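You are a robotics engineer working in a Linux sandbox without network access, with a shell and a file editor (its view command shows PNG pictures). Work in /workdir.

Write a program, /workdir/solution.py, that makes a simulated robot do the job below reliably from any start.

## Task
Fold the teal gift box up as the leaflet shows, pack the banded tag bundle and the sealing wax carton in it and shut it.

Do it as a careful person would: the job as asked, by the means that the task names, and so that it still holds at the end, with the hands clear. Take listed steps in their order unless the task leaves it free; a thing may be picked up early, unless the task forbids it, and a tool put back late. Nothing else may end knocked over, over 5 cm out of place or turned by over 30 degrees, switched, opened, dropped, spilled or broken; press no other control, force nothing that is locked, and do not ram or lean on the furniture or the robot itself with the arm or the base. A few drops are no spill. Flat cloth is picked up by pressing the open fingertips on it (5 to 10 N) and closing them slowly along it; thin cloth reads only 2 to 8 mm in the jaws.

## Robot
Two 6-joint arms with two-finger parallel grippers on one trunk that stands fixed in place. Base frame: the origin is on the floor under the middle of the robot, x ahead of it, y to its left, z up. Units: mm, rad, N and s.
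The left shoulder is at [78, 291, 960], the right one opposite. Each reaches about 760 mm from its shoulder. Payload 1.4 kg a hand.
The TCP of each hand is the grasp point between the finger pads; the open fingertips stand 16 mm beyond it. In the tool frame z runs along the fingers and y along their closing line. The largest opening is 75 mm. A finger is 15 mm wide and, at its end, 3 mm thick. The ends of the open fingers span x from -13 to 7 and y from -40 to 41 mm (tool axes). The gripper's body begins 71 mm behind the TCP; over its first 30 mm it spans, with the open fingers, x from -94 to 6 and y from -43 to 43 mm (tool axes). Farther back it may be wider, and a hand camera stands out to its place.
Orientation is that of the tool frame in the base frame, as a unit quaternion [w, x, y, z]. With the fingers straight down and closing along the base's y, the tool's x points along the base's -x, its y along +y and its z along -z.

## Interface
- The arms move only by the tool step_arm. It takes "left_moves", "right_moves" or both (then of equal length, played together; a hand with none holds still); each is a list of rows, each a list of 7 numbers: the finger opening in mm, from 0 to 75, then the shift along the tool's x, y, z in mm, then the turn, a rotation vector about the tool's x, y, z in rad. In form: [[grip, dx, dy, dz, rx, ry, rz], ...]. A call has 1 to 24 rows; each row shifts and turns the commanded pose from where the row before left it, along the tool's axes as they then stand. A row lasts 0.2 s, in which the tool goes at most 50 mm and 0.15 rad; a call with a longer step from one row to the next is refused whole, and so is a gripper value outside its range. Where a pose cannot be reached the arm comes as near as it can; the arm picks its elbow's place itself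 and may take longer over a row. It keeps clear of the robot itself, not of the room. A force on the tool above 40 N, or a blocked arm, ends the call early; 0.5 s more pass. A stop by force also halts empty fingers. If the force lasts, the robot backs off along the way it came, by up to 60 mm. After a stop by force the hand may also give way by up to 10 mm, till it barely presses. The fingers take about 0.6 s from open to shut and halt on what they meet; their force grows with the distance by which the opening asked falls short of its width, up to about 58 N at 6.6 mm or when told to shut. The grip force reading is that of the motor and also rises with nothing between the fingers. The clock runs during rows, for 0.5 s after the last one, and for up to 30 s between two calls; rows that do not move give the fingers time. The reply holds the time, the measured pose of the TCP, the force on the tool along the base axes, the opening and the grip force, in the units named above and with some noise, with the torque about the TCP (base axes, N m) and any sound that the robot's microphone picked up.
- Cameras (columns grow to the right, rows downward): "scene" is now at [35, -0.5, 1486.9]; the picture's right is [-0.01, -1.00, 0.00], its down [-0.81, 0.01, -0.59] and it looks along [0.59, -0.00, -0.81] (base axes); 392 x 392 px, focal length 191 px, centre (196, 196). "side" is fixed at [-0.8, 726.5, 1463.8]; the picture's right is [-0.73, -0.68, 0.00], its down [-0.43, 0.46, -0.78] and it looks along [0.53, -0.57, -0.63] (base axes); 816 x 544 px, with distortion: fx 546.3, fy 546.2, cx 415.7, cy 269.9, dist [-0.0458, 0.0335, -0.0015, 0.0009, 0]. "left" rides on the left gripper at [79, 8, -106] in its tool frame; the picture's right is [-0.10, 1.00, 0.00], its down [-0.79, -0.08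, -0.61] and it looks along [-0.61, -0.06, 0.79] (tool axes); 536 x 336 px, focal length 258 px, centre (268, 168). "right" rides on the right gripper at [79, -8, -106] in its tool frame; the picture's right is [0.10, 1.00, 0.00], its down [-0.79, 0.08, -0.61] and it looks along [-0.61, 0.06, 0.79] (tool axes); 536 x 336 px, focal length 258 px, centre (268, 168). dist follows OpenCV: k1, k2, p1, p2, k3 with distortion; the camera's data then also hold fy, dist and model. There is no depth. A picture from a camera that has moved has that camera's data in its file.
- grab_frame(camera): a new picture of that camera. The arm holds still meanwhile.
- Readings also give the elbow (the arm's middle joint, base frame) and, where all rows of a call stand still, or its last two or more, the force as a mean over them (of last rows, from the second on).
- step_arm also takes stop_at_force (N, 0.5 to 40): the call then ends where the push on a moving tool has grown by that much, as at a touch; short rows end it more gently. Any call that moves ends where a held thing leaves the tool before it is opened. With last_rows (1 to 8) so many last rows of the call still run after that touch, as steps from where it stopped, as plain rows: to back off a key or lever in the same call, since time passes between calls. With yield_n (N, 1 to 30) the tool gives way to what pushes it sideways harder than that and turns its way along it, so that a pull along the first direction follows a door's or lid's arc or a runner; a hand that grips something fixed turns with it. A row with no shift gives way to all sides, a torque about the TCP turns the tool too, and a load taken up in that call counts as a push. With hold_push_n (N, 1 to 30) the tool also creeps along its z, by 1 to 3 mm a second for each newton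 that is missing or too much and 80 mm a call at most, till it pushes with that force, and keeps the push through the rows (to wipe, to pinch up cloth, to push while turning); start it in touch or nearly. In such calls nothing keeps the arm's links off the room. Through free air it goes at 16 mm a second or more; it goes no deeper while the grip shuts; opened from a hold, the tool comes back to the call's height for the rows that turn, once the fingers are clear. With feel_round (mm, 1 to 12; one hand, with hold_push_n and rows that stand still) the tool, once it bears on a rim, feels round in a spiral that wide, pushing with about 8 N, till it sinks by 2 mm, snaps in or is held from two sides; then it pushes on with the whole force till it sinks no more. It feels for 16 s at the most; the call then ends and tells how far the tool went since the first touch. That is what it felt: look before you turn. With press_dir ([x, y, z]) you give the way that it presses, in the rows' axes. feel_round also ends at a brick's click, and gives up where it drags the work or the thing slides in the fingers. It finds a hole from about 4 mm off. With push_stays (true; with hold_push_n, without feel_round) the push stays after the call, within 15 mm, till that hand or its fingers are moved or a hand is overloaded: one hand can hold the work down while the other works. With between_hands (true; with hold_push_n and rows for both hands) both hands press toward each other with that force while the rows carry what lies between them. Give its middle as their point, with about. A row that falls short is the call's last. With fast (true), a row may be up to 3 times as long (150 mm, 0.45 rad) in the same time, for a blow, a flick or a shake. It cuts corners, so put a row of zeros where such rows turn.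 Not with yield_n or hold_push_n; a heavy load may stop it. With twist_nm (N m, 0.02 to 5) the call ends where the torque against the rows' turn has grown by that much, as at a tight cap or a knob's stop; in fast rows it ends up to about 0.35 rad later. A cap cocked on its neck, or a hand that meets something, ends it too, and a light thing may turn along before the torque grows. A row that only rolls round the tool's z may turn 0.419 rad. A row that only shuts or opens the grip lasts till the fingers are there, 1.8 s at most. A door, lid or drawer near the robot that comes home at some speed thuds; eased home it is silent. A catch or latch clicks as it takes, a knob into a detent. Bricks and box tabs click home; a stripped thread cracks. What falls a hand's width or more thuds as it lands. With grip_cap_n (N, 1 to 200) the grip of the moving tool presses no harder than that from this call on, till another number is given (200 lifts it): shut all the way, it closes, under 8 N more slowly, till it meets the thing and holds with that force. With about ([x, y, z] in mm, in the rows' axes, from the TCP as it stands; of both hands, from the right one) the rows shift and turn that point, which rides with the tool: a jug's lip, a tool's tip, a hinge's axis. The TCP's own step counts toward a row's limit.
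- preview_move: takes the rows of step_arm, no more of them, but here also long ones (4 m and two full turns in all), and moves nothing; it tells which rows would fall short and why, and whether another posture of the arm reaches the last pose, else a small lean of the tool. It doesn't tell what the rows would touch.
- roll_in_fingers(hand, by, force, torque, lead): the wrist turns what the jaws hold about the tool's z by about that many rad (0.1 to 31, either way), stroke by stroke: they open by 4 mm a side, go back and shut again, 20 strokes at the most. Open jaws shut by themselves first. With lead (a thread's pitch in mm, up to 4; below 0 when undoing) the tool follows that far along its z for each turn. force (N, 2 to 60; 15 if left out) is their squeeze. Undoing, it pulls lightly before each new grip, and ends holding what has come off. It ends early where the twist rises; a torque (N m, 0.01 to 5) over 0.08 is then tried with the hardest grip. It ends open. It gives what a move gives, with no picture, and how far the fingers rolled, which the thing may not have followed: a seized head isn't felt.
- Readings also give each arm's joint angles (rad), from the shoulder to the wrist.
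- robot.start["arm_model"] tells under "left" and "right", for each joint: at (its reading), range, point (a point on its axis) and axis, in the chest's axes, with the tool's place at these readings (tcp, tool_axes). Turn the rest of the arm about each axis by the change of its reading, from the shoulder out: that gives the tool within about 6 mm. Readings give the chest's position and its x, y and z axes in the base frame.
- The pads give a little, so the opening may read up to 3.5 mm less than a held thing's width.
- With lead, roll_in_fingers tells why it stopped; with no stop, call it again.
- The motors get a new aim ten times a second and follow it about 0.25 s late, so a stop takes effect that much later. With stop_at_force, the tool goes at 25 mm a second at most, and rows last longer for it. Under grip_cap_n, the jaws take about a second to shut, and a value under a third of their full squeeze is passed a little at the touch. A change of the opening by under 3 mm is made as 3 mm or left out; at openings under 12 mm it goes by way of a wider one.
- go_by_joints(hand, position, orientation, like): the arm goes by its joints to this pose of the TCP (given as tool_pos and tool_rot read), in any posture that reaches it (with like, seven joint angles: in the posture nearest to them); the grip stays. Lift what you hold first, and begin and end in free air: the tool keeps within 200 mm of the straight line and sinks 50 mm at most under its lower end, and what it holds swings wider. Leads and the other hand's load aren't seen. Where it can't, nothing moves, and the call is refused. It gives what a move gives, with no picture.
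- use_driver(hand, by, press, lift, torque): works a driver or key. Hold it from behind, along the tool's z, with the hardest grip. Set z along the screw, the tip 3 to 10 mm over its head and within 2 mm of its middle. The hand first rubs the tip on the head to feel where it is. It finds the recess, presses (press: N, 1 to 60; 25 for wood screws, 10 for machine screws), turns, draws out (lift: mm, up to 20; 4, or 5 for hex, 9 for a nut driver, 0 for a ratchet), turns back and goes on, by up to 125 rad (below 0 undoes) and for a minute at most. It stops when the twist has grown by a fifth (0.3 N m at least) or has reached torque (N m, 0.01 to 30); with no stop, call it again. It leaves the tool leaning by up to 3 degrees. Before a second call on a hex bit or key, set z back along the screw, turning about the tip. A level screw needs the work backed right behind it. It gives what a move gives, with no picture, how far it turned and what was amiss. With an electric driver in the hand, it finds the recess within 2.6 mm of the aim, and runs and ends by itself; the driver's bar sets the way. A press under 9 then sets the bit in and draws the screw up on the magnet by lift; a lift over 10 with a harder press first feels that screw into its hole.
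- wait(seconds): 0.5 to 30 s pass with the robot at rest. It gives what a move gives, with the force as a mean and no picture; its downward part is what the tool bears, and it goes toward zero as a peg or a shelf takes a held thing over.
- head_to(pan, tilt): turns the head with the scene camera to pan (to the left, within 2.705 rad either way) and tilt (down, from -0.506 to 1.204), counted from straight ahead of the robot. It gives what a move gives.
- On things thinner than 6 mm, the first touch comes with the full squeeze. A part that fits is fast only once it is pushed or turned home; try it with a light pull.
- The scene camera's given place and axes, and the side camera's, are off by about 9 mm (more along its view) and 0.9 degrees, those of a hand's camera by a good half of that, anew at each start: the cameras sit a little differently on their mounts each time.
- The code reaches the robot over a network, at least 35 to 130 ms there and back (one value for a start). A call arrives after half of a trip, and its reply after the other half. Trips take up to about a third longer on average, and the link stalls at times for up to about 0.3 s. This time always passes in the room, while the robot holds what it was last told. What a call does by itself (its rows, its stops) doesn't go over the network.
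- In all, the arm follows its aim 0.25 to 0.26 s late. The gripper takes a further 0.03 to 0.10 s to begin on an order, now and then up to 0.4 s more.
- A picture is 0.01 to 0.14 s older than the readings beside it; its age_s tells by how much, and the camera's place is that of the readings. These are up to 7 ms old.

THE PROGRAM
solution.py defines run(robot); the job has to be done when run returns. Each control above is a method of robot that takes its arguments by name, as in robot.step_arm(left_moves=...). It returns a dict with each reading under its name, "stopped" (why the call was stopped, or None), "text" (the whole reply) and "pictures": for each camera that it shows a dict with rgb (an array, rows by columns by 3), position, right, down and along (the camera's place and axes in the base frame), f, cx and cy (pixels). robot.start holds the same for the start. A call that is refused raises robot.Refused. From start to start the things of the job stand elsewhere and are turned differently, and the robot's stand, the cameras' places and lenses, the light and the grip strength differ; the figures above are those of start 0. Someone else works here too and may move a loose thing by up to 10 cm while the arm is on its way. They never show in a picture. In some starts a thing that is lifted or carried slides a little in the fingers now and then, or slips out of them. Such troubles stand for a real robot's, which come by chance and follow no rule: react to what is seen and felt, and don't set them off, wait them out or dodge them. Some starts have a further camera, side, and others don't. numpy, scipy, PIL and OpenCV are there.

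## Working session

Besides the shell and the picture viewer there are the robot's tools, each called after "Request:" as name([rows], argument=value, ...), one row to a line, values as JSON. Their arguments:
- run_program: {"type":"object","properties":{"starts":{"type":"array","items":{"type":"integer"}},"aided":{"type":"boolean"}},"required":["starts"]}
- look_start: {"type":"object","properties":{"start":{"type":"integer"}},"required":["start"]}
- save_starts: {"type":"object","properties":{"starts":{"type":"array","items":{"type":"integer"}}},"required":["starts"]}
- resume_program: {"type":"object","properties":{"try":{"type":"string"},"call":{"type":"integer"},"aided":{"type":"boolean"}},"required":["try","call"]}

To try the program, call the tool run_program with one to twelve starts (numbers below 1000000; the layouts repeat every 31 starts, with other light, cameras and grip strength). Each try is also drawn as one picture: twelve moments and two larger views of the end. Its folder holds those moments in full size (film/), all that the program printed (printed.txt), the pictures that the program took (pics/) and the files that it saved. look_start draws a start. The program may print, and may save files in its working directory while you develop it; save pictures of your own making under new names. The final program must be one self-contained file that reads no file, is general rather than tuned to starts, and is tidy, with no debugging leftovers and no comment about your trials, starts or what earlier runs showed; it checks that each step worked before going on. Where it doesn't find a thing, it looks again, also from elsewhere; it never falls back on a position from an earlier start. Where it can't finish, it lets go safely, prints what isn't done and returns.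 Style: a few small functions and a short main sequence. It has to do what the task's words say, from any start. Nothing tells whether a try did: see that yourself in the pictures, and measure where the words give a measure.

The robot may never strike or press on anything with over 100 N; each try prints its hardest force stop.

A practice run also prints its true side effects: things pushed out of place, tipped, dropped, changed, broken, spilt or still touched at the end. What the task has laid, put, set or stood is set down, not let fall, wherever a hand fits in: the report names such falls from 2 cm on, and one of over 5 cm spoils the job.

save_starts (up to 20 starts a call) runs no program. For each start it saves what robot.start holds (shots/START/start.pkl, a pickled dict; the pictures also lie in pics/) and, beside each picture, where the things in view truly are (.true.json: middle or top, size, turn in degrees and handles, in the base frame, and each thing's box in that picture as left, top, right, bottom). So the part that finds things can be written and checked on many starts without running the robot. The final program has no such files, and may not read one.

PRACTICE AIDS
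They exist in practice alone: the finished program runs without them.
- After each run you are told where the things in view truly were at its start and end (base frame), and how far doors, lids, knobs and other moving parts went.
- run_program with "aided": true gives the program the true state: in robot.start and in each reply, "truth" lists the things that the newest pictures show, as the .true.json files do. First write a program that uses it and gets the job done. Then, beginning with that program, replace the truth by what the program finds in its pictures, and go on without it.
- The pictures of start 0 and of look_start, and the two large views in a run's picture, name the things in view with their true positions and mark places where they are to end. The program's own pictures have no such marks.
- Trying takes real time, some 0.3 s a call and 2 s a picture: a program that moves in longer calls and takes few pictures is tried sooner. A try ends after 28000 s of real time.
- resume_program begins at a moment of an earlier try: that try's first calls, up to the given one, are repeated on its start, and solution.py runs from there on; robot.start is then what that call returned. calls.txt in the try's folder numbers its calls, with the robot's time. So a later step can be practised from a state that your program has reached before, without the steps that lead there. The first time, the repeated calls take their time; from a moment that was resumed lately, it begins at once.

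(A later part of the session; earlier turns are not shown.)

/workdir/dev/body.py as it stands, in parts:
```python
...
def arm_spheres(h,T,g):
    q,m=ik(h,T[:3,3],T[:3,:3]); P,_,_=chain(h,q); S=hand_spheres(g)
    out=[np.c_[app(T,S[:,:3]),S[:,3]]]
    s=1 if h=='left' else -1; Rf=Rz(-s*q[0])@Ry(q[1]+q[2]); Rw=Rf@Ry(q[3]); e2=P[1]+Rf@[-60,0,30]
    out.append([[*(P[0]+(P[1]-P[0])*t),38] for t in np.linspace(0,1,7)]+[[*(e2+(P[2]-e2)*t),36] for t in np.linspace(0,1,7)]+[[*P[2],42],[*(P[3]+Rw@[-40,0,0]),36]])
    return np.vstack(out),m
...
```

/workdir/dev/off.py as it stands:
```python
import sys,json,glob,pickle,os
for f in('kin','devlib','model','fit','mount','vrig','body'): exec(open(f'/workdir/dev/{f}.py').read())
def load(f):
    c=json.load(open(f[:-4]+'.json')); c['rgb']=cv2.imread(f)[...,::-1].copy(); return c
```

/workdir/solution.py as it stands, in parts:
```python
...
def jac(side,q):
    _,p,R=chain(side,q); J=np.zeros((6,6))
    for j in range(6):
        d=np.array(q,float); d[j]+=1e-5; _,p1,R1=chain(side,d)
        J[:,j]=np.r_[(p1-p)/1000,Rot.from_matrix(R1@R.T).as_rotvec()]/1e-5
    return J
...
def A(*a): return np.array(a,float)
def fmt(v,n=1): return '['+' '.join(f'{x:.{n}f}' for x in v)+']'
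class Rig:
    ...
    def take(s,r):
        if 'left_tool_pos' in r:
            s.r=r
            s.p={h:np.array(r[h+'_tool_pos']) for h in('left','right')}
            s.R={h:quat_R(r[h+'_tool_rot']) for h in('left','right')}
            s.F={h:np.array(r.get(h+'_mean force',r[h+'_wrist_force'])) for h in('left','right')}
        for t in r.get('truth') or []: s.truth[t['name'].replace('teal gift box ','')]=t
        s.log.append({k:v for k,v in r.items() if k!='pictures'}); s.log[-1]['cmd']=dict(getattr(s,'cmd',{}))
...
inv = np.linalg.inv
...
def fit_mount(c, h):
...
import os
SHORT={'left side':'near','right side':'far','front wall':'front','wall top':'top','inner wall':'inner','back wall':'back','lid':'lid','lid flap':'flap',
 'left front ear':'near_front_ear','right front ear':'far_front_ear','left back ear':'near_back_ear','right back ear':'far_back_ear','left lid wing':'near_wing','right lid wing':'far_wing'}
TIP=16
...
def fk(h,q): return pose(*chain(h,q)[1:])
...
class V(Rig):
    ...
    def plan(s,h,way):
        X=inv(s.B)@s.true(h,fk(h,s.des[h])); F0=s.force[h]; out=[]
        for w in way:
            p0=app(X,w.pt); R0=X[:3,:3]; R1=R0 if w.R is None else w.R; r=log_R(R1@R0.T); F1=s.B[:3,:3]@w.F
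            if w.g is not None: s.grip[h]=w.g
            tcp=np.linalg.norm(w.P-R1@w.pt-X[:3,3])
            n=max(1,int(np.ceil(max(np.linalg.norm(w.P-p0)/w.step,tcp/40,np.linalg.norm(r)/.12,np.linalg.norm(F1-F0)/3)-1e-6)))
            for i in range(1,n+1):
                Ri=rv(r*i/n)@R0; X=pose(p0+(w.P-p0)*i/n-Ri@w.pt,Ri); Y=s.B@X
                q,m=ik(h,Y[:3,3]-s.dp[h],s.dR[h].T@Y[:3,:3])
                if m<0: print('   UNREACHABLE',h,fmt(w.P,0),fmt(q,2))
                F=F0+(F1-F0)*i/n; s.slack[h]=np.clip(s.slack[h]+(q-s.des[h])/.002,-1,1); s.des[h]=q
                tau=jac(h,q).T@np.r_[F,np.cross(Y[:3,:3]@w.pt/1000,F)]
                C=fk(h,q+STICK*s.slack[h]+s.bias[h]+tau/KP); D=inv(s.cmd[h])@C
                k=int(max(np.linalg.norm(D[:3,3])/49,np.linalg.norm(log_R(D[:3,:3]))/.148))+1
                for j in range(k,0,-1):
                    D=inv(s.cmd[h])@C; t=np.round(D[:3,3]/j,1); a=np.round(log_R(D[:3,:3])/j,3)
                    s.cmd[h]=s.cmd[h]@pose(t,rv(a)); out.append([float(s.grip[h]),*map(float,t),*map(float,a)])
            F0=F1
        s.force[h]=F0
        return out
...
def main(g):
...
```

```bash
cd /workdir/dev; python3 an3c.py | grep -E "grav|all" | cut -c1-200; cat an3.py | head -20; python3 -c "
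import pickle
s=pickle.load(open('../shots/6/start.pkl','rb')); print(s.keys()); print(s['arm_model']['left'] if 'arm_model' in s else '')" | cut -c1-1500
```

```text
29 left joint+tool+grav cost 44 [0.3 0.2 0.1 0.5 0.8 1.1] | dq [-1.3 -0.7  1.9 -0.3 -2.8  0.3] [-0.5  0.   0.4] [ 0.2 -0.7 -0.7] [ 0.6 -6.3  6.9]
29 left all cost 28 [0.2 0.1 0.1 0.5 0.7 0.8] | dq [-1.7  0.2  0.9  0.1 -3.1  0.4] [-0.8  0.2  0.3] [ 0.3 -0.7 -0.7] 
29 right joint+tool+grav cost 117 [0.4 0.3 0.3 1.  1.4 2. ] | dq [ 1.4 -3.8  3.1 -3.4  1.3 -0.5] [-2.5  0.5  0.9] [ 0.7  0.3 -0.9] [ 4.1 -2.9  8.5]
29 right all cost 26 [0.1 0.1 0.2 0.6 0.6 0.7] | dq [ 0.1 -0.8  1.7 -3.3  1.4 -1. ] [-0.7 -1.6  3.2] [-0.1 -0.5 -0.9] 
13 left joint+tool+grav cost 53 [0.3 0.3 0.3 1.7 1.3 0.6] | dq [ 0.9  0.3 -0.5  1.   3.1  1. ] [-2.5 -0.3  1.5] [-0.2 -0.8 -0.7] [-0.9  0.3  8.5]
13 left all cost 32 [0.3 0.2 0.2 1.2 1.3 0.4] | dq [-0.3 -1.   0.7  0.8  3.   0.8] [-0.2  0.4 -0.5] [-0.1 -1.1 -0.5] 
13 right joint+tool+grav cost 50 [0.2 0.2 0.2 0.8 0.9 0.6] | dq [ 1.4  0.3  1.8 -2.1  1.5 -0.6] [-1.2 -0.6 -5.5] [ 0.3 -0.1 -1.2] [-0.5 -5.1 -5.1]
13 right all cost 25 [0.1 0.2 0.2 0.8 0.8 0.9] | dq [ 0.8  0.6 -0.1 -2.   1.4 -1.1] [-0.5 -2.5 -2.4] [-0.  -0.3 -1.4] 
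22 left joint+tool+grav cost 50 [0.2 0.2 0.2 1.1 0.6 0.6] | dq [-0.1  0.8  0.5 -0.3  0.3  1.6] [-0.8 -0.1 -1.7] [-0.2 -0.6 -1.5] [-1.7 -0.4  5.7]
22 left all cost 30 [0.1 0.2 0.2 1.  0.5 0.6] | dq [-0.9  0.6 -0.1  0.6  0.1  1.6] [-1.2 -0.5 -2.4] [-0.3 -0.5 -1.7] 
22 right joint+tool+grav cost 65 [0.2 0.3 0.2 0.8 0.8 1.2] | dq [ 0.4 -0.4 -1.2 -2.  -0.4 -1.1] [-1.5  1.9 -5. ] [ 0.4  0.3 -0.4] [  1.5   7.9 -10.9]
22 right all cost 37 [0.2 0.2 0.1 0.3 0.9 0.6] | dq [-0.1  1.  -1.5 -1.2 -0.3 -1.7] [-1.1 -0.9 -0.6] [ 0.  -0.2 -0.6] 
from off import *
np.set_printoptions(linewidth=200,suppress=True,precision=2)
for st in(29,13,22):
    log=pickle.load(open(f'/workdir/runs/007_start{st}/log.pkl','rb'))
    log=[l for l in log if 'left_tool_pos' in l]
    for h in('left','right'):
        q=np.array([np.delete(l[h+'_joint angles'],2) for l in log])
        qc=np.array([ik(h,*l['cmd'][h])[0] for l in log[1:]])
        fk=np.array([chain(h,x)[1]-l[h+'_tool_pos'] for x,l in zip(q,log)])
        dq=np.diff(q,axis=0); e=(qc-q[1:])*1000
        print(st,h,'fk',abs(fk).max().round(1))
        for j in range(6):
            up=dq[:,j]>.004; dn=dq[:,j]<-.004; stt=~up&~dn
            print(f'  j{j} up {e[up,j].mean():.1f}+-{e[up,j].std():.1f} dn {e[dn,j].mean():.1f}+-{e[dn,j].std():.1f} stuck range {e[stt,j].min() if stt.any() else 0:.1f} {e[stt,j].max() if stt.any() else 0:.1f}')
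        if st==29 and h=='left': print(np.c_[dq*1000,e][:16].round(0))
dict_keys(['stopped', 'text', 'time', 'left_tool_pos', 'left_tool_rot', 'left_wrist_force', 'left_wrist_torque', 'left_gripper_width', 'left_gripper_force', 'left_joint angles', 'left_elbow', 'right_tool_pos', 'right_tool_rot', 'right_wrist_force', 'right_wrist_torque', 'right_gripper_width', 'right_gripper_force', 'right_joint angles', 'right_elbow', 'chest position', 'chest axes', 'head pan, tilt', 'pictures', 'arm_model'])
{'at': [0.18815, 0.10489, 0.0, 1.77971, 1.25437, 1.56207, 0.18745], 'range': [[-2.58309, 3.01942], [-1.53589, 2.05949], [0.0, 0.0], [0.03491, 3.05433], [-1.53589, 1.53589], [0.03491, 3.10669], [-2.05949, 2.05949]], 'point': [[60.0, 300.0, -40.9], [79.6, 296.2, 0.0], [79.6, 296.2, 0.0], [106.8, 291.1, 262.5], [353.9, 244.0, 244.0], [392.9, 236.6, 170.1], [354.1, 243.7, 134.7]], 'axis': [[0.0, 0.0, -1.0], [0.1871, 0.9823, 0.0], [0.0, 0.0, 0.0], [0.1871, 0.9823, 0.0], [0.1871, 0.9823, 0.0], [0.9823, -0.1871, 0.0027], [-0.001, 0.0092, 1.0]], 'slides': [False, False, False, False, False, False, False], 'tcp': [310.3, 242.5, 3.7], 'tool_axes': [[-1.0, 0.0008, -0.001], [0.0008, 1.0, -0.0092], [0.001, -0.0092, -1.0]]}
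```

```bash
mkdir -p /workdir/src; cd /workdir/src; cat > a_geo.py <<'E'
"""Fold the teal mailer box, pack the tag bundle and the wax carton in it, and shut it.

Lengths are in mm, angles in degrees unless they are joint angles or rotation vectors.
The box's frame lies on the table under the middle of its base: u (x) runs from the near
side to the far side, v (y) from the front wall to the lid, z up.
"""
from itertools import product

import cv2
import numpy as np
from numpy.linalg import inv, norm
from scipy.ndimage import map_coordinates

LEFT, RIGHT = 'left', 'right'
HANDS = (LEFT, RIGHT)
TABLE = 750.


class Trouble(Exception):
    """A step that could not be done."""


# ---------------------------------------------------------------- geometry

def vec(*a):
    return np.array(a, float)


def rot(v):
    return cv2.Rodrigues(np.array(v, float))[0]


def rotvec(R):
    return cv2.Rodrigues(np.ascontiguousarray(R))[0].ravel()


def sin(a):
    return np.sin(np.radians(a))


def cos(a):
    return np.cos(np.radians(a))


def pose(p=(0, 0, 0), R=None):
    T = np.eye(4)
    T[:3, 3] = p
    if R is not None:
        T[:3, :3] = R
    return T


def nudge(six):
    return pose(six[:3], rot(six[3:]))


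def flat_pose(x, y, yaw, z=TABLE):
    return pose((x, y, z), rot((0, 0, np.radians(yaw))))


def apply(T, points):
    return np.asarray(points, float) @ T[:3, :3].T + T[:3, 3]


def leaning(lean, toward):
    """The turn that swings downward fingers by `lean` toward the heading `toward`."""
    return rot(np.radians(lean) * vec(sin(toward), -cos(toward), 0))


def hand_axes(closing, lean=0, toward=0, pitch=0):
    """Fingers down with the tool's y along the heading `closing`, pitched about that line, then leant."""
    down = rot((0, 0, np.radians(closing - 90))) @ np.diag([-1., 1, -1])
    return leaning(lean, toward) @ down @ rot((0, np.radians(pitch), 0))


# ---------------------------------------------------------------- the arms

TIP = 16.
LOW = vec(-2.583, -1.536, .035, -1.536, .035, -2.059)
HIGH = vec(3.019, 2.059, 3.054, 1.536, 3.107, 2.059)
SIDE = {LEFT: 1, RIGHT: -1}
SHOULDER = {h: vec(60, 300 * SIDE[h], 960) for h in HANDS}
LINKS = np.array([(20, 0, 0), (0, 0, 264), (-60, 0, 245), (0, 0, 73.9), (0, 0, 0), (44, 0, 166.4)])


def chain(hand, q):
    """The place and axis of each joint, and the tool's pose."""
    axes = np.array([(0, 0, -SIDE[hand]), (0, 1, 0), (0, 1, 0), (0, 1, 0), (-SIDE[hand], 0, 0), (0, 0, -SIDE[hand])], float)
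    p, R, places, lines = SHOULDER[hand], np.eye(3), [], []
    for angle, axis, link in zip(q - vec(0, 0, 0, 0, np.pi / 2, 0), axes, LINKS):
        places.append(p)
        lines.append(R @ axis)
        R = R @ rot(angle * axis)
        p = p + R @ link
    return np.array(places), np.array(lines), pose(p, R)


def forward(hand, q):
    return chain(hand, q)[2]


def backward(hand, T):
    """The joint angles for a pose of the tool."""
    w = apply(T, -LINKS[5]) - SHOULDER[hand]
    heading = np.arctan2(w[1], w[0])
    M = rot((0, 0, -heading)) @ T[:3, :3]
    pitch = np.arctan2(M[0, 2], M[2, 2]) % (2 * np.pi)
    x, z = np.hypot(w[0], w[1]) - 20 - 73.9 * np.sin(pitch), w[2] - 73.9 * np.cos(pitch)
    upper, fore = 264, np.hypot(60, 245)
    bend = np.arccos(np.clip((x * x + z * z - upper ** 2 - fore ** 2) / (2 * upper * fore), -1, 1))
    shoulder = np.arctan2(x, z) - np.arctan2(fore * np.sin(bend), upper + fore * np.cos(bend))
    elbow = bend + np.arctan2(60, 245)
    return vec(-SIDE[hand] * heading, shoulder, elbow, pitch - shoulder - elbow,
               np.pi / 2 + SIDE[hand] * np.arcsin(np.clip(M[1, 2], -1, 1)), -SIDE[hand] * np.arctan2(M[1, 0], M[1, 1]))


def joint_room(q):
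    """How far (rad) the joints are from their stops and the arm from being stretched out."""
    return min((q - LOW).min(), (HIGH - q).min(), (q[2] - .5) / 2)


def joint_torques(hand, q, point, force):
    """The torques (N m) with which a point of the tool pushes with that force."""
    places, lines, T = chain(hand, q)
    return np.cross(lines, apply(T, point) - places) @ force / 1000


def weight_torques(hand, q):
    """Roughly what the arm's weight asks of its three pitch joints (N m)."""
    places, lines, T = chain(hand, q)
    masses = [(1.2, (places[1] + places[2]) / 2), (1., (places[2] + places[3]) / 2), (.5, places[4]), (.7, apply(T, (-44, 0, -71)))]
    return vec(*[-sum(m * np.cross(lines[j], p - places[j])[2] for m, p in masses[j - 1:]) * .00981 for j in (1, 2, 3)])


def hand_balls(opening):
    """Balls (x, y, z, radius) in the tool's frame that fill the hand and its camera."""
    balls = [(x, y, -86, 17) for x in (-79, -56, -33, -10) for y in (-28, 0, 28)]
    balls += [(-44, 0, z, 33) for z in (-115, -140, -166)] + [(x, 0, -115, 9) for x in range(0, 80, 15)] + [(88, 0, -117, 22)]
    for z, rear, thick in ((14, -7, 3), (8, -12, 4), (0, -18, 5), (-10, -25, 7), (-22, -33, 10), (-35, -42, 16), (-48, -52, 20), (-62, -60, 20)):
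        r = thick / 2 + .5
        for x, side in product(np.linspace(rear + r, 7.5 - r, max(2, int((7 - rear) / max(thick, 6)) + 1)), (-1, 1)):
            balls.append((x, side * (opening + thick) / 2, z, r))
    return np.array(balls, float)


def arm_balls(hand, q, opening):
    """Balls in the base frame that fill the whole arm."""
    places, lines, T = chain(hand, q)
    balls = hand_balls(opening)
    balls[:, :3] = apply(T, balls[:, :3])
    along = (places[3] - places[2]) / norm(places[3] - places[2])
    elbow = places[2] + 36 * along + 50 * np.cross(along, lines[2])
    links = [(*(a + (b - a) * t), 37) for a, b in ((places[1], places[2]), (elbow, places[3])) for t in np.linspace(0, 1, 7)]
    motor = places[4] + 40 * np.cross(places[4] - places[3], lines[3]) / 73.9
    return np.vstack([balls, links, (*places[3], 42), (*motor, 36)])


def gap(a, b):
    return (norm(a[:, None, :3] - b[None, :, :3], axis=2) - a[:, None, 3] - b[None, :, 3]).min()
E
cat > b_box.py <<'E'


# ---------------------------------------------------------------- the blank

HALF = 1.4          # half the card's thickness
SET = .53           # the share of a fold that a crease keeps


def mirrored(outline):
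    return [(-u, v) for u, v in outline][::-1]


def make_panels():
    """For each panel: its parent, a point of its crease, the crease's direction and its outline, all lying flat."""
    def both(half):
        return half + mirrored(half)
    panels = {'base': (None, None, None, both([(94, -86.6), (94, 86.6)])),
              'front': ('base', (0, -86.6), (-1, 0), both([(95, -137.6), (95, -86.6)])),
              'top': ('front', (0, -137.6), (-1, 0), both([(91.5, -144.3), (91.5, -137.6)])),
              'inner': ('top', (0, -144.3), (-1, 0), both([(88, -192), (91, -144.3)])),
              'back': ('base', (0, 86.6), (1, 0), both([(94, 86.6), (94, 137.6)])),
              'lid': ('back', (0, 137.6), (1, 0), both([(89.6, 137.6), (89.6, 300.6)])),
              'flap': ('lid', (0, 300.6), (1, 0), both([(85, 300.6), (73, 343)]))}
    ear = [(98, 83.3), (143.3, 83.3), (143.3, 121), (133.5, 141.3), (98, 141.3)]
    wing = [(89.6, 144), (101, 148), (113, 159), (124, 175), (132.5, 192), (132.5, 277), (89.6, 294)]
    for side, s, put in (('far', 1, list), ('near', -1, mirrored)):
        panels[side] = ('base', (94 * s, 0), (0, -s), put([(94, -83.3), (145.2, -83.3), (145.2, 83.3), (94, 83.3)]))
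        panels[side + ' front ear'] = (side, (0, -83.3), (-1, 0), put([(u, -v) for u, v in ear][::-1]))
        panels[side + ' back ear'] = (side, (0, 83.3), (1, 0), put(ear))
        panels[side + ' wing'] = ('lid', (89.6 * s, 0), (0, -s), put(wing))
        panels[side + ' tab'] = ('inner', (0, -192), (-1, 0), put([(35, -195), (66, -195), (67.5, -192), (33.5, -192)]))
    return panels


PANELS = make_panels()
CREASES = [name for name in PANELS if name != 'base' and 'tab' not in name]


def panel_frames(angles):
    """For each panel the pose that takes its flat outline (at z = 0) to its place in the box's frame."""
    frames = {'base': pose((0, 0, HALF))}
    for name, (parent, point, axis, _) in PANELS.items():
        if parent:
            R, p = rot(np.radians(angles.get(name, 0)) * vec(*axis, 0)), vec(*point, 0)
            frames[name] = frames[parent] @ pose(p - R @ p, R)
    return frames


def lineage(name):
    return [] if name == 'base' else [name] + lineage(PANELS[name][0])


def rim_samples(outline, step=5):
    """Points (u, v) along an outline, each with the outline's direction there."""
    corners, samples = np.array(outline, float), []
    for a, b in zip(corners, np.roll(corners, -1, 0)):
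        n = int(round(norm(b - a) / step))
        samples += [(*(a + (b - a) * (i + .5) / n), *((b - a) / norm(b - a))) for i in range(n)]
    return np.array(samples)


RIMS = {name: rim_samples(panel[3]) for name, panel in PANELS.items()}


def raised(points, z=0.):
    return np.c_[np.asarray(points, float)[:, :2], np.full(len(points), z)]
E
cat > c_see.py <<'E'


# ---------------------------------------------------------------- seeing

def camera_pose(picture):
    return pose(picture['position'], rot(rotvec(np.array([picture['right'], picture['down'], picture['along']]).T)))


def project(picture, points):
    """Pixels of points that are given in the camera's frame."""
    return points[..., :2] / np.maximum(points[..., 2:], 5) * picture['f'] + [picture['cx'] - .5, picture['cy'] - .5]


def along_normals(image, pixels, normals, steps, outside):
    at = pixels[:, None] + steps[None, :, None] * normals[:, None]
    return map_coordinates(image, [at[..., 1], at[..., 0]], order=1, cval=outside)


def rim_in_picture(picture, points, directions):
    """Pixels of rim points, the rim's normals there, and how a shift of a point moves it along its normal."""
    pixels = project(picture, points)
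    run = project(picture, points + directions) - pixels
    normals = np.c_[-run[:, 1], run[:, 0]] / (norm(run, axis=1)[:, None] + 1e-9)
    depth = np.maximum(points[:, 2:], 5)
    return pixels, normals, np.c_[normals, -(normals * points[:, :2]).sum(1)[:, None] / depth] * picture['f'] / depth


def robust_step(J, offsets, prior, pull, scale):
    """One Gauss-Newton step that heeds outliers little; gives the step and its information matrix."""
    step = np.zeros(J.shape[1])
    for _ in range(4):
        weights = 1 / (1 + ((offsets - J @ step) / scale) ** 2) / (2 * scale) ** 2
        information = J.T @ (J * weights[:, None]) + prior
        step = np.linalg.solve(information, J.T @ (weights * offsets) - pull)
    return step, information


FINGER = np.array([(7.4, 56.8, -42.5), (7.4, 51.9, -30.5), (7.4, 46.7, -18.5), (7.4, 43.4, -6.5), (7.4, 41.6, 5.5), (7.4, 40, 13.5),
                   (7.4, 37.5, 13.5), (-3.5, 37.5, 13.5), (-11.2, 37.5, 5.5), (-20.4, 37.5, -6.5), (-28, 37.5, -18.5),
                   (-35.9, 37.5, -30.5), (-44.5, 37.5, -42.5)])


def find_mount(picture, hand):
    """Where a hand's camera truly sits on the tool, from the outline of the open fingers in its picture."""
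    s = SIDE[hand]
    T = inv(pose((79.3, 7.3 * s, -106.2), rot(rotvec(np.array([[-.098 * s, -.788, -.608], [.995, -.077 * s, -.06 * s], [0, -.611, .792]])))))
    points, directions = [], []
    for side in (-1, 1):
        for a, b in zip(FINGER[:-1] * (1, side, 1), FINGER[1:] * (1, side, 1)):
            n = max(2, int(norm(b - a) / 2.5))
            points += [a + (b - a) * (i + .5) / n for i in range(n)]
            directions += [(b - a) * side / norm(b - a)] * n
    green = cv2.GaussianBlur(picture['rgb'][..., 1].astype(np.float32), (0, 0), .7)
    prior, total = np.diag(vec(5, 5, 5, .008, .008, .008) ** -2), np.zeros(6)
    for reach in (24, 20, 14, 10, 7, 5, 3, 3):
        X = apply(T, points)
        pixels, normals, G = rim_in_picture(picture, X, directions @ T[:3, :3].T)
        steps = np.arange(-reach - 1, reach + 1.1, .25)
        shade = along_normals(green, pixels, normals, steps, np.nan)
        rise = np.nan_to_num(shade[:, 8:] - shade[:, :-8])
        contrast = rise / (np.nan_to_num(shade[:, :-8]) + 30)
        rise *= abs(np.arange(rise.shape[1]) - contrast.argmax(1)[:, None]) <= 8
        weights = np.maximum(rise - .5 * rise.max(1)[:, None], 0) + 1e-9
        offsets, ok = weights @ steps[4:-4] / weights.sum(1), contrast.max(1) > .2
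        step, _ = robust_step(np.c_[G, np.cross(X, G)][ok], offsets[ok], prior, prior @ total, max(reach / 4, .6))
        total += step
        T = nudge(step) @ T
    return inv(T)


def tealness(rgb):
    r, g, b = cv2.split(cv2.GaussianBlur(rgb.astype(np.float32), (0, 0), .6))
    return (np.minimum(g, 1.15 * b) - r) / (g + 25)


def silhouette(picture, T, angles, hidden):
    """The box's outer rim as a camera sees it (T: box to camera): points, directions and panel names."""
    height, width = hidden.shape
    body, points, directions, names = np.zeros_like(hidden), [], [], []
    for name, frame in panel_frames(angles).items():
        M, rim = T @ frame, RIMS[name]
        face = np.sign(-M[:3, 3] @ M[:3, 2])
        for z in (-HALF, HALF):
            X = apply(M, raised(np.r_[PANELS[name][3], rim[:, :2]], z))
            if (X[:, 2] > 15).sum() > 2:
                cv2.fillConvexPoly(body, cv2.convexHull(np.round(project(picture, X[X[:, 2] > 15]) * 16).astype(np.int32)), 1, 8, 4)
        points.append(apply(M, raised(rim, face * HALF)))
        directions.append(face * rim[:, 2:] @ M[:3, :2].T)
        names += [name] * len(rim)
    points, directions = np.vstack(points), np.vstack(directions)
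    pixels, normals, _ = rim_in_picture(picture, points, directions)
    ok = (points[:, 2] > 20) & (pixels > 2).all(1) & (pixels < (width - 3, height - 3)).all(1)
    for px, mm in ((1.5, 3), (2.5, 6)):
        beyond = pixels + normals * (px + mm * picture['f'] / np.maximum(points[:, 2:], 20))
        column, row = np.clip(np.round(beyond), 0, (width - 1, height - 1)).astype(int).T
        ok &= (body[row, column] == 0) & (hidden[row, column] == 0)
    return points[ok], directions[ok], np.array(names)[ok]


def teal_ends(picture, pixels, normals, reach):
    """How far along each normal the teal ends against a bright ground; nan where it does not."""
    if 'teal' not in picture:
        picture.update(teal=tealness(picture['rgb']), light=picture['rgb'].max(2).astype(np.float32))
    steps = np.arange(-reach - 4, reach + 4.1, .5)
    teal = along_normals(picture['teal'], pixels, normals, steps, np.nan)
    light = along_normals(picture['light'], pixels, normals, steps, 0)
    within, level, a, b = teal[:, 2:-13], .4 * teal[:, 2:-13], teal[:, 7:-8], teal[:, 8:-7]
    hit = (within > .15) & (a >= level) & (b < level) & (teal[:, 15:] < .02) & (light[:, 15:] > .75 * light[:, 2:-13])
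    offsets = np.where(hit, steps[7:-8] + .5 * (a - level) / np.where(hit, a - b, 1), np.inf)
    offsets = offsets[np.arange(len(offsets)), abs(offsets).argmin(1)]
    return np.where(np.isfinite(offsets), offsets, np.nan)


class Belief:
    """A Kalman filter over the errors of both arms and of the scene camera, the box's place and its creases' angles."""
    ARM = {LEFT: 0, RIGHT: 21}
    SCENE, PLACE, ANGLE = 42, 48, 51

    def __init__(self, mounts):
        arm = [.035] * 6 + [.003, .003, .008] + [2] * 3 + [.015] * 3 + [3] * 3 + [.008] * 3
        spread = vec(*arm, *arm, 7, 7, 12, .015, .015, .015, 100, 100, 30, *[.3] * len(CREASES))
        self.x, self.P, self.mounts = np.zeros(len(spread)), np.diag(spread ** 2), mounts

    def errors(self, hand, x=None):
        """An arm's joint offsets, sag, tool error and base error."""
        e = (self.x if x is None else x)[self.ARM[hand]:]
        return e[:6], e[6:9], nudge(e[9:15]), pose(SHOULDER[hand]) @ nudge(e[15:21]) @ pose(-SHOULDER[hand])

    def tool(self, hand, q, x=None):
        """Where the tool truly is at these joint readings."""
        offsets, sag, tool, base = self.errors(hand, x)
        return base @ forward(hand, q + offsets + np.r_[0, sag * weight_torques(hand, q), 0, 0]) @ tool

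    def joints(self, hand, T):
        """The joint readings at which the tool truly has that pose."""
        offsets, sag, tool, base = self.errors(hand)
        q = backward(hand, inv(base) @ T @ inv(tool)) - offsets
        return q - np.r_[0, sag * weight_torques(hand, q), 0, 0]

    def camera(self, picture, x=None):
        x = self.x if x is None else x
        if picture['name'] == 'scene':
            return camera_pose(picture) @ nudge(x[self.SCENE:self.PLACE])
        return self.tool(picture['name'], picture['joints'], x) @ self.mounts[picture['name']]

    def box(self, x=None):
        return flat_pose(*(self.x if x is None else x)[self.PLACE:self.ANGLE])

    def angles(self, x=None):
        return dict(zip(CREASES, (self.x if x is None else x)[self.ANGLE:]))

    def assume(self, index, value, spread):
        self.P[index, :] = self.P[:, index] = 0
        self.x[index], self.P[index, index] = value, spread ** 2

    def expect(self, name, angle, spread):
        self.assume(self.ANGLE + CREASES.index(name), angle, spread)

    def unsettle(self, shift, turn):
        """The box may have moved by about so much."""
        place = np.arange(self.PLACE, self.ANGLE)
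        self.P[place, place] += vec(shift, shift, turn) ** 2

    def view(self, picture, x):
        """The box's pose in the camera's frame; x ends with a small jitter of this one picture."""
        ahead = pose((0, 0, 145))
        return ahead @ nudge(x[-6:]) @ inv(ahead) @ inv(self.camera(picture, x)) @ self.box(x)

    def slopes(self, picture, x, X, G, names):
        """How each entry of x moves the rim points X along their normals."""
        T, J = self.view(picture, x), np.zeros((len(X), len(x)))
        first, count = (self.SCENE, 6) if picture['name'] == 'scene' else (self.ARM[picture['name']], 21)
        twist = np.c_[G, np.cross(X, G)]
        for i in (*range(first, first + count), *range(self.PLACE, self.ANGLE), *range(len(x) - 6, len(x))):
            D = self.view(picture, x + 1e-4 * (np.arange(len(x)) == i)) @ inv(T)
            J[:, i] = twist @ vec(*D[:3, 3], D[2, 1], D[0, 2], D[1, 0]) / 1e-4
        frames = panel_frames(self.angles(x))
        for i, name in enumerate(CREASES):
            M, (_, point, axis, _) = T @ frames[name], PANELS[name]
            carried = np.isin(names, [other for other in PANELS if name in lineage(other)])
            J[:, self.ANGLE + i] = np.radians(np.cross(M[:3, :2] @ axis, X - apply(M, (*point, 0))) * G).sum(1) * carried
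        return J

    def fit(self, picture, hidden):
        """Fits the box's rim to a picture. Gives the new state, its covariance, and the counts of rim points met and in view."""
        n = len(self.x)
        start = np.r_[self.x, np.zeros(6)]
        spread = np.diag(np.r_[np.zeros(n), vec(.4, .4, .4, .002, .002, .002) ** 2])
        spread[:n, :n] = self.P
        x, prior, reach = start, inv(spread), None
        for _ in range(14):
            X, directions, names = silhouette(picture, self.view(picture, x), self.angles(x), hidden)
            if len(X) < 10:
                return self.x, self.P, 0, len(X)
            pixels, normals, G = rim_in_picture(picture, X, directions)
            J = self.slopes(picture, x, X, G, names)
            reach = max(reach * .7, 3) if reach else np.clip(3 * np.percentile(np.sqrt((J @ spread * J).sum(1)), 90), 9, 60)
            offsets = teal_ends(picture, pixels, normals, int(reach))
            ok = np.isfinite(offsets)
            step, information = robust_step(J[ok], offsets[ok], prior, prior @ (x - start), max(reach / 4, .7))
            x = x + step
            if reach == 3 and abs(J @ step).max() < .5:
                break
        return x[:n], inv(information)[:n, :n], int((abs(offsets - J @ step)[ok] < 1.2).sum()), len(X)
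E
cat > d_move.py <<'E'


# ---------------------------------------------------------------- moving

STICTION = vec(4, 10, 8, 6, 6, 5) / 1000        # rad by which each joint trails its aim
STIFFNESS = vec(80, 80, 80, 10, 10, 10)         # N m per rad
FINGERTIPS = (0, 0, TIP)


class Aim:
    """A point of the tool at a place, with the tool's axes, its opening and the force it pushes with; `pace` is in mm a row."""

    def __init__(self, place, axes, opening=None, point=FINGERTIPS, push=(0, 0, 0), pace=40):
        self.place, self.axes, self.opening = vec(*place), axes, opening
        self.point, self.push, self.pace = vec(*point), vec(*push), pace

    def tool(self):
        return pose(self.place - self.axes @ self.point, self.axes)

    def but(self, **changes):
        return Aim(**{**vars(self), **changes})

    def shifted(self, *by):
        return self.but(place=self.place + by)

    def seen_from(self, frame):
        return self.but(place=apply(frame, self.place), axes=frame[:3, :3] @ self.axes, push=frame[:3, :3] @ self.push)


class Arm:
    """Turns wanted joint angles into rows, allowing for the joints' friction and give."""

    def __init__(self, hand):
        self.hand, self.slack, self.bias = hand, np.zeros(6), np.zeros(6)

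    def read(self, reply):
        w, *axis = vec(*reply[self.hand + '_tool_rot'])
        turn = 2 * np.arctan2(norm(axis), w) * vec(*axis) / max(norm(axis), 1e-9)
        self.measured = pose(reply[self.hand + '_tool_pos'], rot(turn))
        self.q, self.width = backward(self.hand, self.measured), reply[self.hand + '_gripper_width']

    def start_afresh(self):
        self.wanted, self.command, self.push = self.q, self.measured, np.zeros(3)

    def command_for(self, q, point, push):
        self.slack = np.clip(self.slack + (q - self.wanted) / .002, -1, 1)
        self.wanted, self.push = q, push
        return forward(self.hand, q + STICTION * self.slack + self.bias + joint_torques(self.hand, q, point, push) / STIFFNESS)

    def rows_needed(self, command, speed):
        D = inv(self.command) @ command
        return int(max(norm(D[:3, 3]) / 49, norm(rotvec(D[:3, :3])) / .148) / speed) + 1

    def rows_to(self, command, count):
        rows = []
        for left in range(count, 0, -1):
            D = inv(self.command) @ command
            row = np.r_[np.round(D[:3, 3] / left, 1), np.round(rotvec(D[:3, :3]) / left, 3)]
            self.command = self.command @ nudge(row)
            rows.append([float(self.opening), *map(float, row)])
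        return rows


class Rig:
    """The robot, with what is known of it and of the box."""

    def __init__(self, robot):
        self.robot, self.arms = robot, {h: Arm(h) for h in HANDS}
        pictures = robot.start['pictures']
        self.take(robot.start)
        for arm in self.arms.values():
            arm.start_afresh()
            arm.opening = 75
        self.given_mounts = {h: inv(self.arms[h].measured) @ camera_pose(pictures[h]) for h in HANDS}
        self.belief = Belief({h: find_mount(pictures[h], h) for h in HANDS})

    def take(self, reply):
        self.reply = reply
        for arm in self.arms.values():
            arm.read(reply)

    def tool(self, hand):
        return self.belief.tool(hand, self.arms[hand].q)

    def aimed(self, hand):
        return self.belief.tool(hand, self.arms[hand].wanted)

    def play(self, path, speed=1, **options):
        """Runs a list of {hand: (joints, opening, point, push)}; tells whether every row was done."""
        rows = {h: [] for h in path[0]}
        for moment in path:
            commands = {}
            for h, (q, opening, point, push) in moment.items():
                self.arms[h].opening = opening
                commands[h] = self.arms[h].command_for(q, point, push)
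            count = max(self.arms[h].rows_needed(commands[h], speed) for h in rows)
            for h in rows:
                rows[h] += self.arms[h].rows_to(commands[h], count)
        if speed > 1:
            options['fast'] = True
        for i in range(0, len(next(iter(rows.values()))), 24):
            self.take(self.robot.step_arm(**{h + '_moves': r[i:i + 24] for h, r in rows.items()}, **options))
            short = [h for h in rows if self.reply['stopped'] or any(key.startswith(h + ' hand') for key in self.reply)]
            if short:
                for h in short if i + 24 >= len(rows[short[0]]) else rows:
                    self.arms[h].start_afresh()
                return False
        return True

    def go(self, ways, frame=None, **options):
        """Takes each hand straight through its list of aims, both in step. Aims are in the box's frame unless another is given."""
        frame = self.belief.box() if frame is None else frame
        now = {h: (self.aimed(h), self.arms[h].push, self.arms[h].opening) for h in ways}
        path = []
        for k in range(max(map(len, ways.values()))):
            legs, count = {}, 1
            for h, way in ways.items():
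                aim, (T, push, opening) = way[min(k, len(way) - 1)].seen_from(frame), now[h]
                start, turn = apply(T, aim.point), rotvec(aim.axes @ T[:3, :3].T)
                count = max(count, norm(aim.place - start) / aim.pace, norm(aim.tool()[:3, 3] - T[:3, 3]) / 40,
                            norm(turn) / .12, norm(aim.push - push) / 6)
                legs[h] = (aim, start, T[:3, :3], turn, push)
                now[h] = (aim.tool(), aim.push, opening if aim.opening is None else aim.opening)
            for t in np.linspace(0, 1, int(np.ceil(count - 1e-3)) + 1)[1:]:
                path.append({h: (self.belief.joints(h, aim.but(place=start + t * (aim.place - start), axes=rot(t * turn) @ R).tool()),
                                 now[h][2], aim.point, push + t * (aim.push - push))
                             for h, (aim, start, R, turn, push) in legs.items()})
        return self.play(path, **options)

    def settle(self, hand):
        """Learns from a rest in free air by how much the arm misses its aim."""
        arm = self.arms[hand]
        arm.bias = np.clip(arm.bias + .5 * (arm.wanted - arm.q), -.012, .012)

    def reachable_above(self, hand, T, height):
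        """Joint angles with the fingertips above those of T, leant outward as far as the wrist needs."""
        tips = apply(T, FINGERTIPS)
        tips[2] = max(tips[2], TABLE + height)
        out = tips - SHOULDER[hand]
        heading, best = np.degrees(np.arctan2(out[1], out[0])), None
        for lean in (*range(0, 61, 5), *range(-5, -31, -5)):
            q = self.belief.joints(hand, Aim(tips, leaning(lean, heading) @ T[:3, :3]).tool())
            if best is None or joint_room(q) > joint_room(best):
                best = q
            if joint_room(q) > .06:
                break
        return best

    def swing(self, goals, openings, speed=2):
        """Takes hands to joint angles, never lower than the line between both ends."""
        starts = {h: self.arms[h].wanted for h in goals}
        ends = {h: [apply(forward(h, q), FINGERTIPS) for q in (starts[h], goals[h])] for h in goals}
        count = max(max(abs(goals[h] - starts[h]).max() / .12, norm(ends[h][1] - ends[h][0]) / 40) for h in goals) / speed
        path = []
        for t in np.linspace(0, 1, int(count) + 2)[1:]:
            moment = {}
            for h in goals:
                q = starts[h] + t * (goals[h] - starts[h])
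                T = forward(h, q)
                sunk = (1 - t) * ends[h][0][2] + t * ends[h][1][2] - apply(T, FINGERTIPS)[2]
                higher = backward(h, pose((0, 0, sunk)) @ T)
                q = higher if sunk > 1 and joint_room(higher) > .02 else q
                moment[h] = (q, self.arms[h].opening if openings[h] is None else openings[h], FINGERTIPS, np.zeros(3))
            path.append(moment)
        return self.play(path + path[-1:], speed)

    def rise(self, hands, height):
        """Lifts those hands straight up whose fingertips are lower than that."""
        tools = {h: self.belief.tool(h, self.reachable_above(h, self.aimed(h), height))
                 for h in hands if apply(self.aimed(h), FINGERTIPS)[2] < TABLE + height - 3}
        if tools:
            self.go({h: [Aim(apply(T, FINGERTIPS), T[:3, :3])] for h, T in tools.items()}, pose())

    def travel(self, aims, height=85, frame=None):
        """Takes hands over the top of the box to rest above their aims."""
        frame = self.belief.box() if frame is None else frame
        self.rise(aims, height)
        goals = {h: self.reachable_above(h, frame @ aim.tool(), height) for h, aim in aims.items()}
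        done = self.swing(goals, {h: aim.opening for h, aim in aims.items()})
        for h in aims if done else ():
            self.settle(h)
        return done

    def park(self, *hands, height=150):
        self.travel({h: Aim((290, 470 * SIDE[h], TABLE + 190), hand_axes(90 + 35 * SIDE[h], 20, 35 * SIDE[h]), None) for h in hands}, height, pose())

    def picture(self, camera):
        picture = dict(self.robot.grab_frame(camera=camera)['pictures'][camera], name=camera)
        if camera in HANDS:
            picture['joints'] = backward(camera, camera_pose(picture) @ inv(self.given_mounts[camera]))
        picture['arms'] = {h: (arm.q, arm.width) for h, arm in self.arms.items()}
        return picture

    def arms_in(self, picture):
        """Which pixels of a picture the robot's own arms may cover."""
        hidden, to_camera = np.zeros(picture['rgb'].shape[:2], np.uint8), inv(self.belief.camera(picture))
        for h, (q, width) in picture['arms'].items():
            balls = arm_balls(h, q, width)
            balls[:, :3] = apply(to_camera @ self.belief.tool(h, q) @ inv(forward(h, q)), balls[:, :3])
            for ball in balls[balls[:, 2] > 50 + balls[:, 3]]:
                radius = (ball[3] + (1 if h == picture['name'] else 8)) * picture['f'] * norm(ball[:3]) / ball[2] ** 2
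                cv2.circle(hidden, tuple(int(v) for v in project(picture, ball[:3])), int(radius) + 1, 1, -1)
        return hidden

    def look(self, camera, picture=None):
        """Updates the belief from one picture; tells whether the box was seen as believed."""
        picture = picture or self.picture(camera)
        x, P, met, seen = self.belief.fit(picture, self.arms_in(picture))
        self.last_fit = (picture, met, seen)
        if met < max(12, .4 * seen):
            return False
        self.belief.x, self.belief.P = x, P
        return True
E
cat > ../dev/devrig.py <<'E'


import os, pickle, time
def fmt(v,n=1): return '['+' '.join(f'{x:.{n}f}' for x in v)+']'
SHORT={'left side':'near','right side':'far','front wall':'front','wall top':'top','inner wall':'inner','back wall':'back','lid':'lid','lid flap':'flap',
 'left front ear':'near front ear','right front ear':'far front ear','left back ear':'near back ear','right back ear':'far back ear','left lid wing':'near wing','right lid wing':'far wing'}
ABB={n:(''.join(w[0] for w in n.split()) if ' ' in n else n) for n in CREASES}
def variant(): return int(os.getcwd().split('start')[-1].split('_')[0])//31
def draw(belief,c,k=1):
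    im=cv2.resize(c['rgb'][...,::-1],None,fx=k,fy=k,interpolation=cv2.INTER_CUBIC); T=inv(belief.camera(c))@belief.box()
    for n,F in panel_frames(belief.angles()).items():
        Q=apply(T@F,raised(PANELS[n][3]))
        for a,b in zip(Q,np.roll(Q,1,0)):
            if min(a[2],b[2])>10: cv2.line(im,*[tuple(int(v) for v in np.clip(((project(c,x)+.5)*k-.5)*16,-1e6,1e6)) for x in(a,b)],(0,0,255),1,cv2.LINE_AA,4)
    return im
class Spy:
    def __init__(s,robot): s.r=robot; s.n=0; s.truth={}; s.start=robot.start; s.Refused=robot.Refused; s.log=[]; s.note(robot.start); s.t=robot.start.get('time',0)
    def note(s,r):
        s.fresh=set()
        for t in r.get('truth') or []: n=t['name'].replace('teal gift box ',''); s.truth[SHORT.get(n,n)]=t; s.fresh.add(SHORT.get(n,n))
        s.t=r.get('time',getattr(s,'t',0))
    def __getattr__(s,name):
        def call(**kw):
            r=getattr(s.r,name)(**kw); s.n+=1; s.note(r)
            s.log.append((s.n,name,{k:v for k,v in r.items() if k not in('pictures','text')}))
            for k,v in r.items():
                if v and (k=='stopped' or ' hand' in k or 'sound' in k or 'hear' in k): print(f'   !{s.n} {k[:10]}: {str(v)[:110]}')
            return r
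        return call
    def angles(s): return {n:t['now'] for n,t in s.truth.items() if 'now' in t}
    def place(s): t=s.truth['teal gift box']; return vec(*t['centre'][:2],t['yaw'])
class Dev(Rig):
    AID=True
    def __init__(s,robot,state=None):
        robot=Spy(robot); s.shown={}
        if state:
            d=pickle.load(open(state,'rb')); s.robot=robot; robot.n=d.pop('n'); robot.truth={**d.pop('truth'),**robot.truth}
            arms=d.pop('arms'); b=d.pop('belief'); s.__dict__.update(d)
            s.arms={h:Arm(h) for h in HANDS}; s.belief=Belief(b['mounts']); s.belief.__dict__.update(b)
            for h in HANDS: s.arms[h].__dict__.update(arms[h])
        else: Rig.__init__(s,robot)
    def mark(s,name=''):
        d={k:v for k,v in vars(s).items() if k not in('robot','last_fit')}
        d.update(n=s.robot.n,truth=s.robot.truth,arms={h:vars(a) for h,a in s.arms.items()},belief=vars(s.belief))
        pickle.dump(d,open(f'state{s.robot.n}.pkl','wb')); print('MARK',s.robot.n,name)
    def aid(s):
        b=s.belief
        for n,a in s.robot.angles().items():
            if n in s.robot.fresh: b.expect(n,a,.3)
        if 'teal gift box' in s.robot.fresh:
            b.unsettle(20,10); H=np.eye(len(b.x))[b.PLACE:b.ANGLE]; K=b.P@H.T@inv(H@b.P@H.T+np.diag([.5,.5,.35])**2)
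            b.x=b.x+K@(s.robot.place()-H@b.x); b.P=b.P-K@H@b.P
    def look(s,camera,picture=None):
        picture=picture or s.picture(camera)
        if s.AID: s.aid()
        pickle.dump(dict(picture={k:v for k,v in picture.items() if k not in('teal','light')},belief=vars(s.belief),truth=s.robot.truth,fresh=s.robot.fresh),open(f'look{s.robot.n:03d}.pkl','wb'))
        before=apply(inv(s.belief.box())@s.tool(camera),FINGERTIPS) if camera in HANDS else s.belief.x[48:51].copy()
        ok=Rig.look(s,camera,picture)
        after=apply(inv(s.belief.box())@s.tool(camera),FINGERTIPS) if camera in HANDS else s.belief.x[48:51]
        if s.VERB or not ok: print(f'  {s.robot.n} look {camera[0]} {s.last_fit[1]}/{s.last_fit[2]} {"" if ok else "BAD"} d{fmt(after-before)}')
        cv2.imwrite(f'fit{s.robot.n:03d}.png',draw(s.belief,picture))
        return ok
    VERB=True
    def changes(s):
        out=[f'{ABB[n]}={a:.0f}' for n,a in s.robot.angles().items() if abs(a-s.shown.get(n,0))>1.5]
        s.shown.update({n:a for n,a in s.robot.angles().items() if abs(a-s.shown.get(n,0))>1.5})
        if 'teal gift box' in s.robot.truth and (abs(s.robot.place()-s.shown.get('box',0))>(2,2,1)).any(): s.shown['box']=s.robot.place(); out.append('box'+fmt(s.shown['box'],0))
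        return ' '.join(out)
    def go(s,ways,frame=None,tag=None,**kw):
        F=s.belief.box() if frame is None else frame
        r=Rig.go(s,ways,frame,**kw)
        if tag is not None:
            print(f'{s.robot.n} {s.robot.t:.0f}s {tag}',*[f"{h[0]} e{fmt(apply(inv(F)@s.tool(h),w[-1].point)-w[-1].place,0)} g{s.arms[h].width:.0f}" for h,w in ways.items()],s.changes())
        return r
    def play(s,path,speed=1,**kw):
        for h in path[0]:
            m=min(joint_room(p[h][0]) for p in path)
            if m<0.0: print('   UNREACHABLE',h,round(m,2),fmt(min((p[h][0] for p in path),key=joint_room),2))
        return Rig.play(s,path,speed,**kw)
    def say(s,*a): print(s.robot.n,f'{s.robot.t:.0f}s',*a,s.changes())
STATE=None
def run(robot):
    g=Dev(robot,STATE); t=time.time()
    try: main(g)
    finally: pickle.dump(g.robot.log,open('log.pkl','wb')); print('real',round(time.time()-t))
E
cat > ../dev/b.sh <<'E'
#!/bin/bash
cd /workdir; cat src/[a-y]_*.py dev/devrig.py "$@" > solution.py; python3 -m py_compile solution.py && echo built
E
chmod +x ../dev/b.sh
cat > ../dev/o.py <<'E'
import sys,json,glob
for _f in sorted(glob.glob('/workdir/src/[a-y]_*.py'))+['/workdir/dev/devrig.py']: exec(compile(open(_f).read(),_f,'exec'))
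np.set_printoptions(linewidth=200,suppress=True,precision=2)
E
cd ../dev; cat > t1.py <<'E'
import off
from o import *
rng=np.random.default_rng(0)
for h in HANDS:
    q=vec(.3,.5,1.5,.8,1.3,.7); T=forward(h,q); print(abs(T-off.fk(h,q)).max(),backward(h,T)-q, weight_torques(h,q), joint_torques(h,q,(0,0,0),vec(1,2,3))-off.jac(h,q).T@[1,2,3,0,0,0])
    print(abs(arm_balls(h,q,50)[-16:]-off.arm_spheres(h,T,50)[0][-16:]).max(1))
print(abs(hand_axes(0,20,30)-off.tool(-90,20,30)).max())
s=pickle.load(open('../shots/6/start.pkl','rb'))
for h in HANDS: print(abs(find_mount(s['pictures'][h],h)-off.fit_mount(s['pictures'][h],h)[0]).max())
E
python3 t1.py
```

```text
2.2737367544323206e-13 [-0.  0.  0. -0.  0.  0.] [8.11 4.63 0.5 ] [ 0.  0. -0. -0. -0. -0.]
[1.   1.   1.   1.   1.   1.   1.   7.16 5.97 4.77 3.58 2.39 1.19 1.   0.   0.  ]
2.2737367544323206e-13 [-0.  0.  0. -0.  0.  0.] [8.11 4.63 0.5 ] [ 0.  0. -0. -0. -0. -0.]
[1.   1.   1.   1.   1.   1.   1.   7.16 5.97 4.77 3.58 2.39 1.19 1.   0.   0.  ]
1.700029006457271e-16
1.3601777482108446e-09
1.5073018388989112e-09
```

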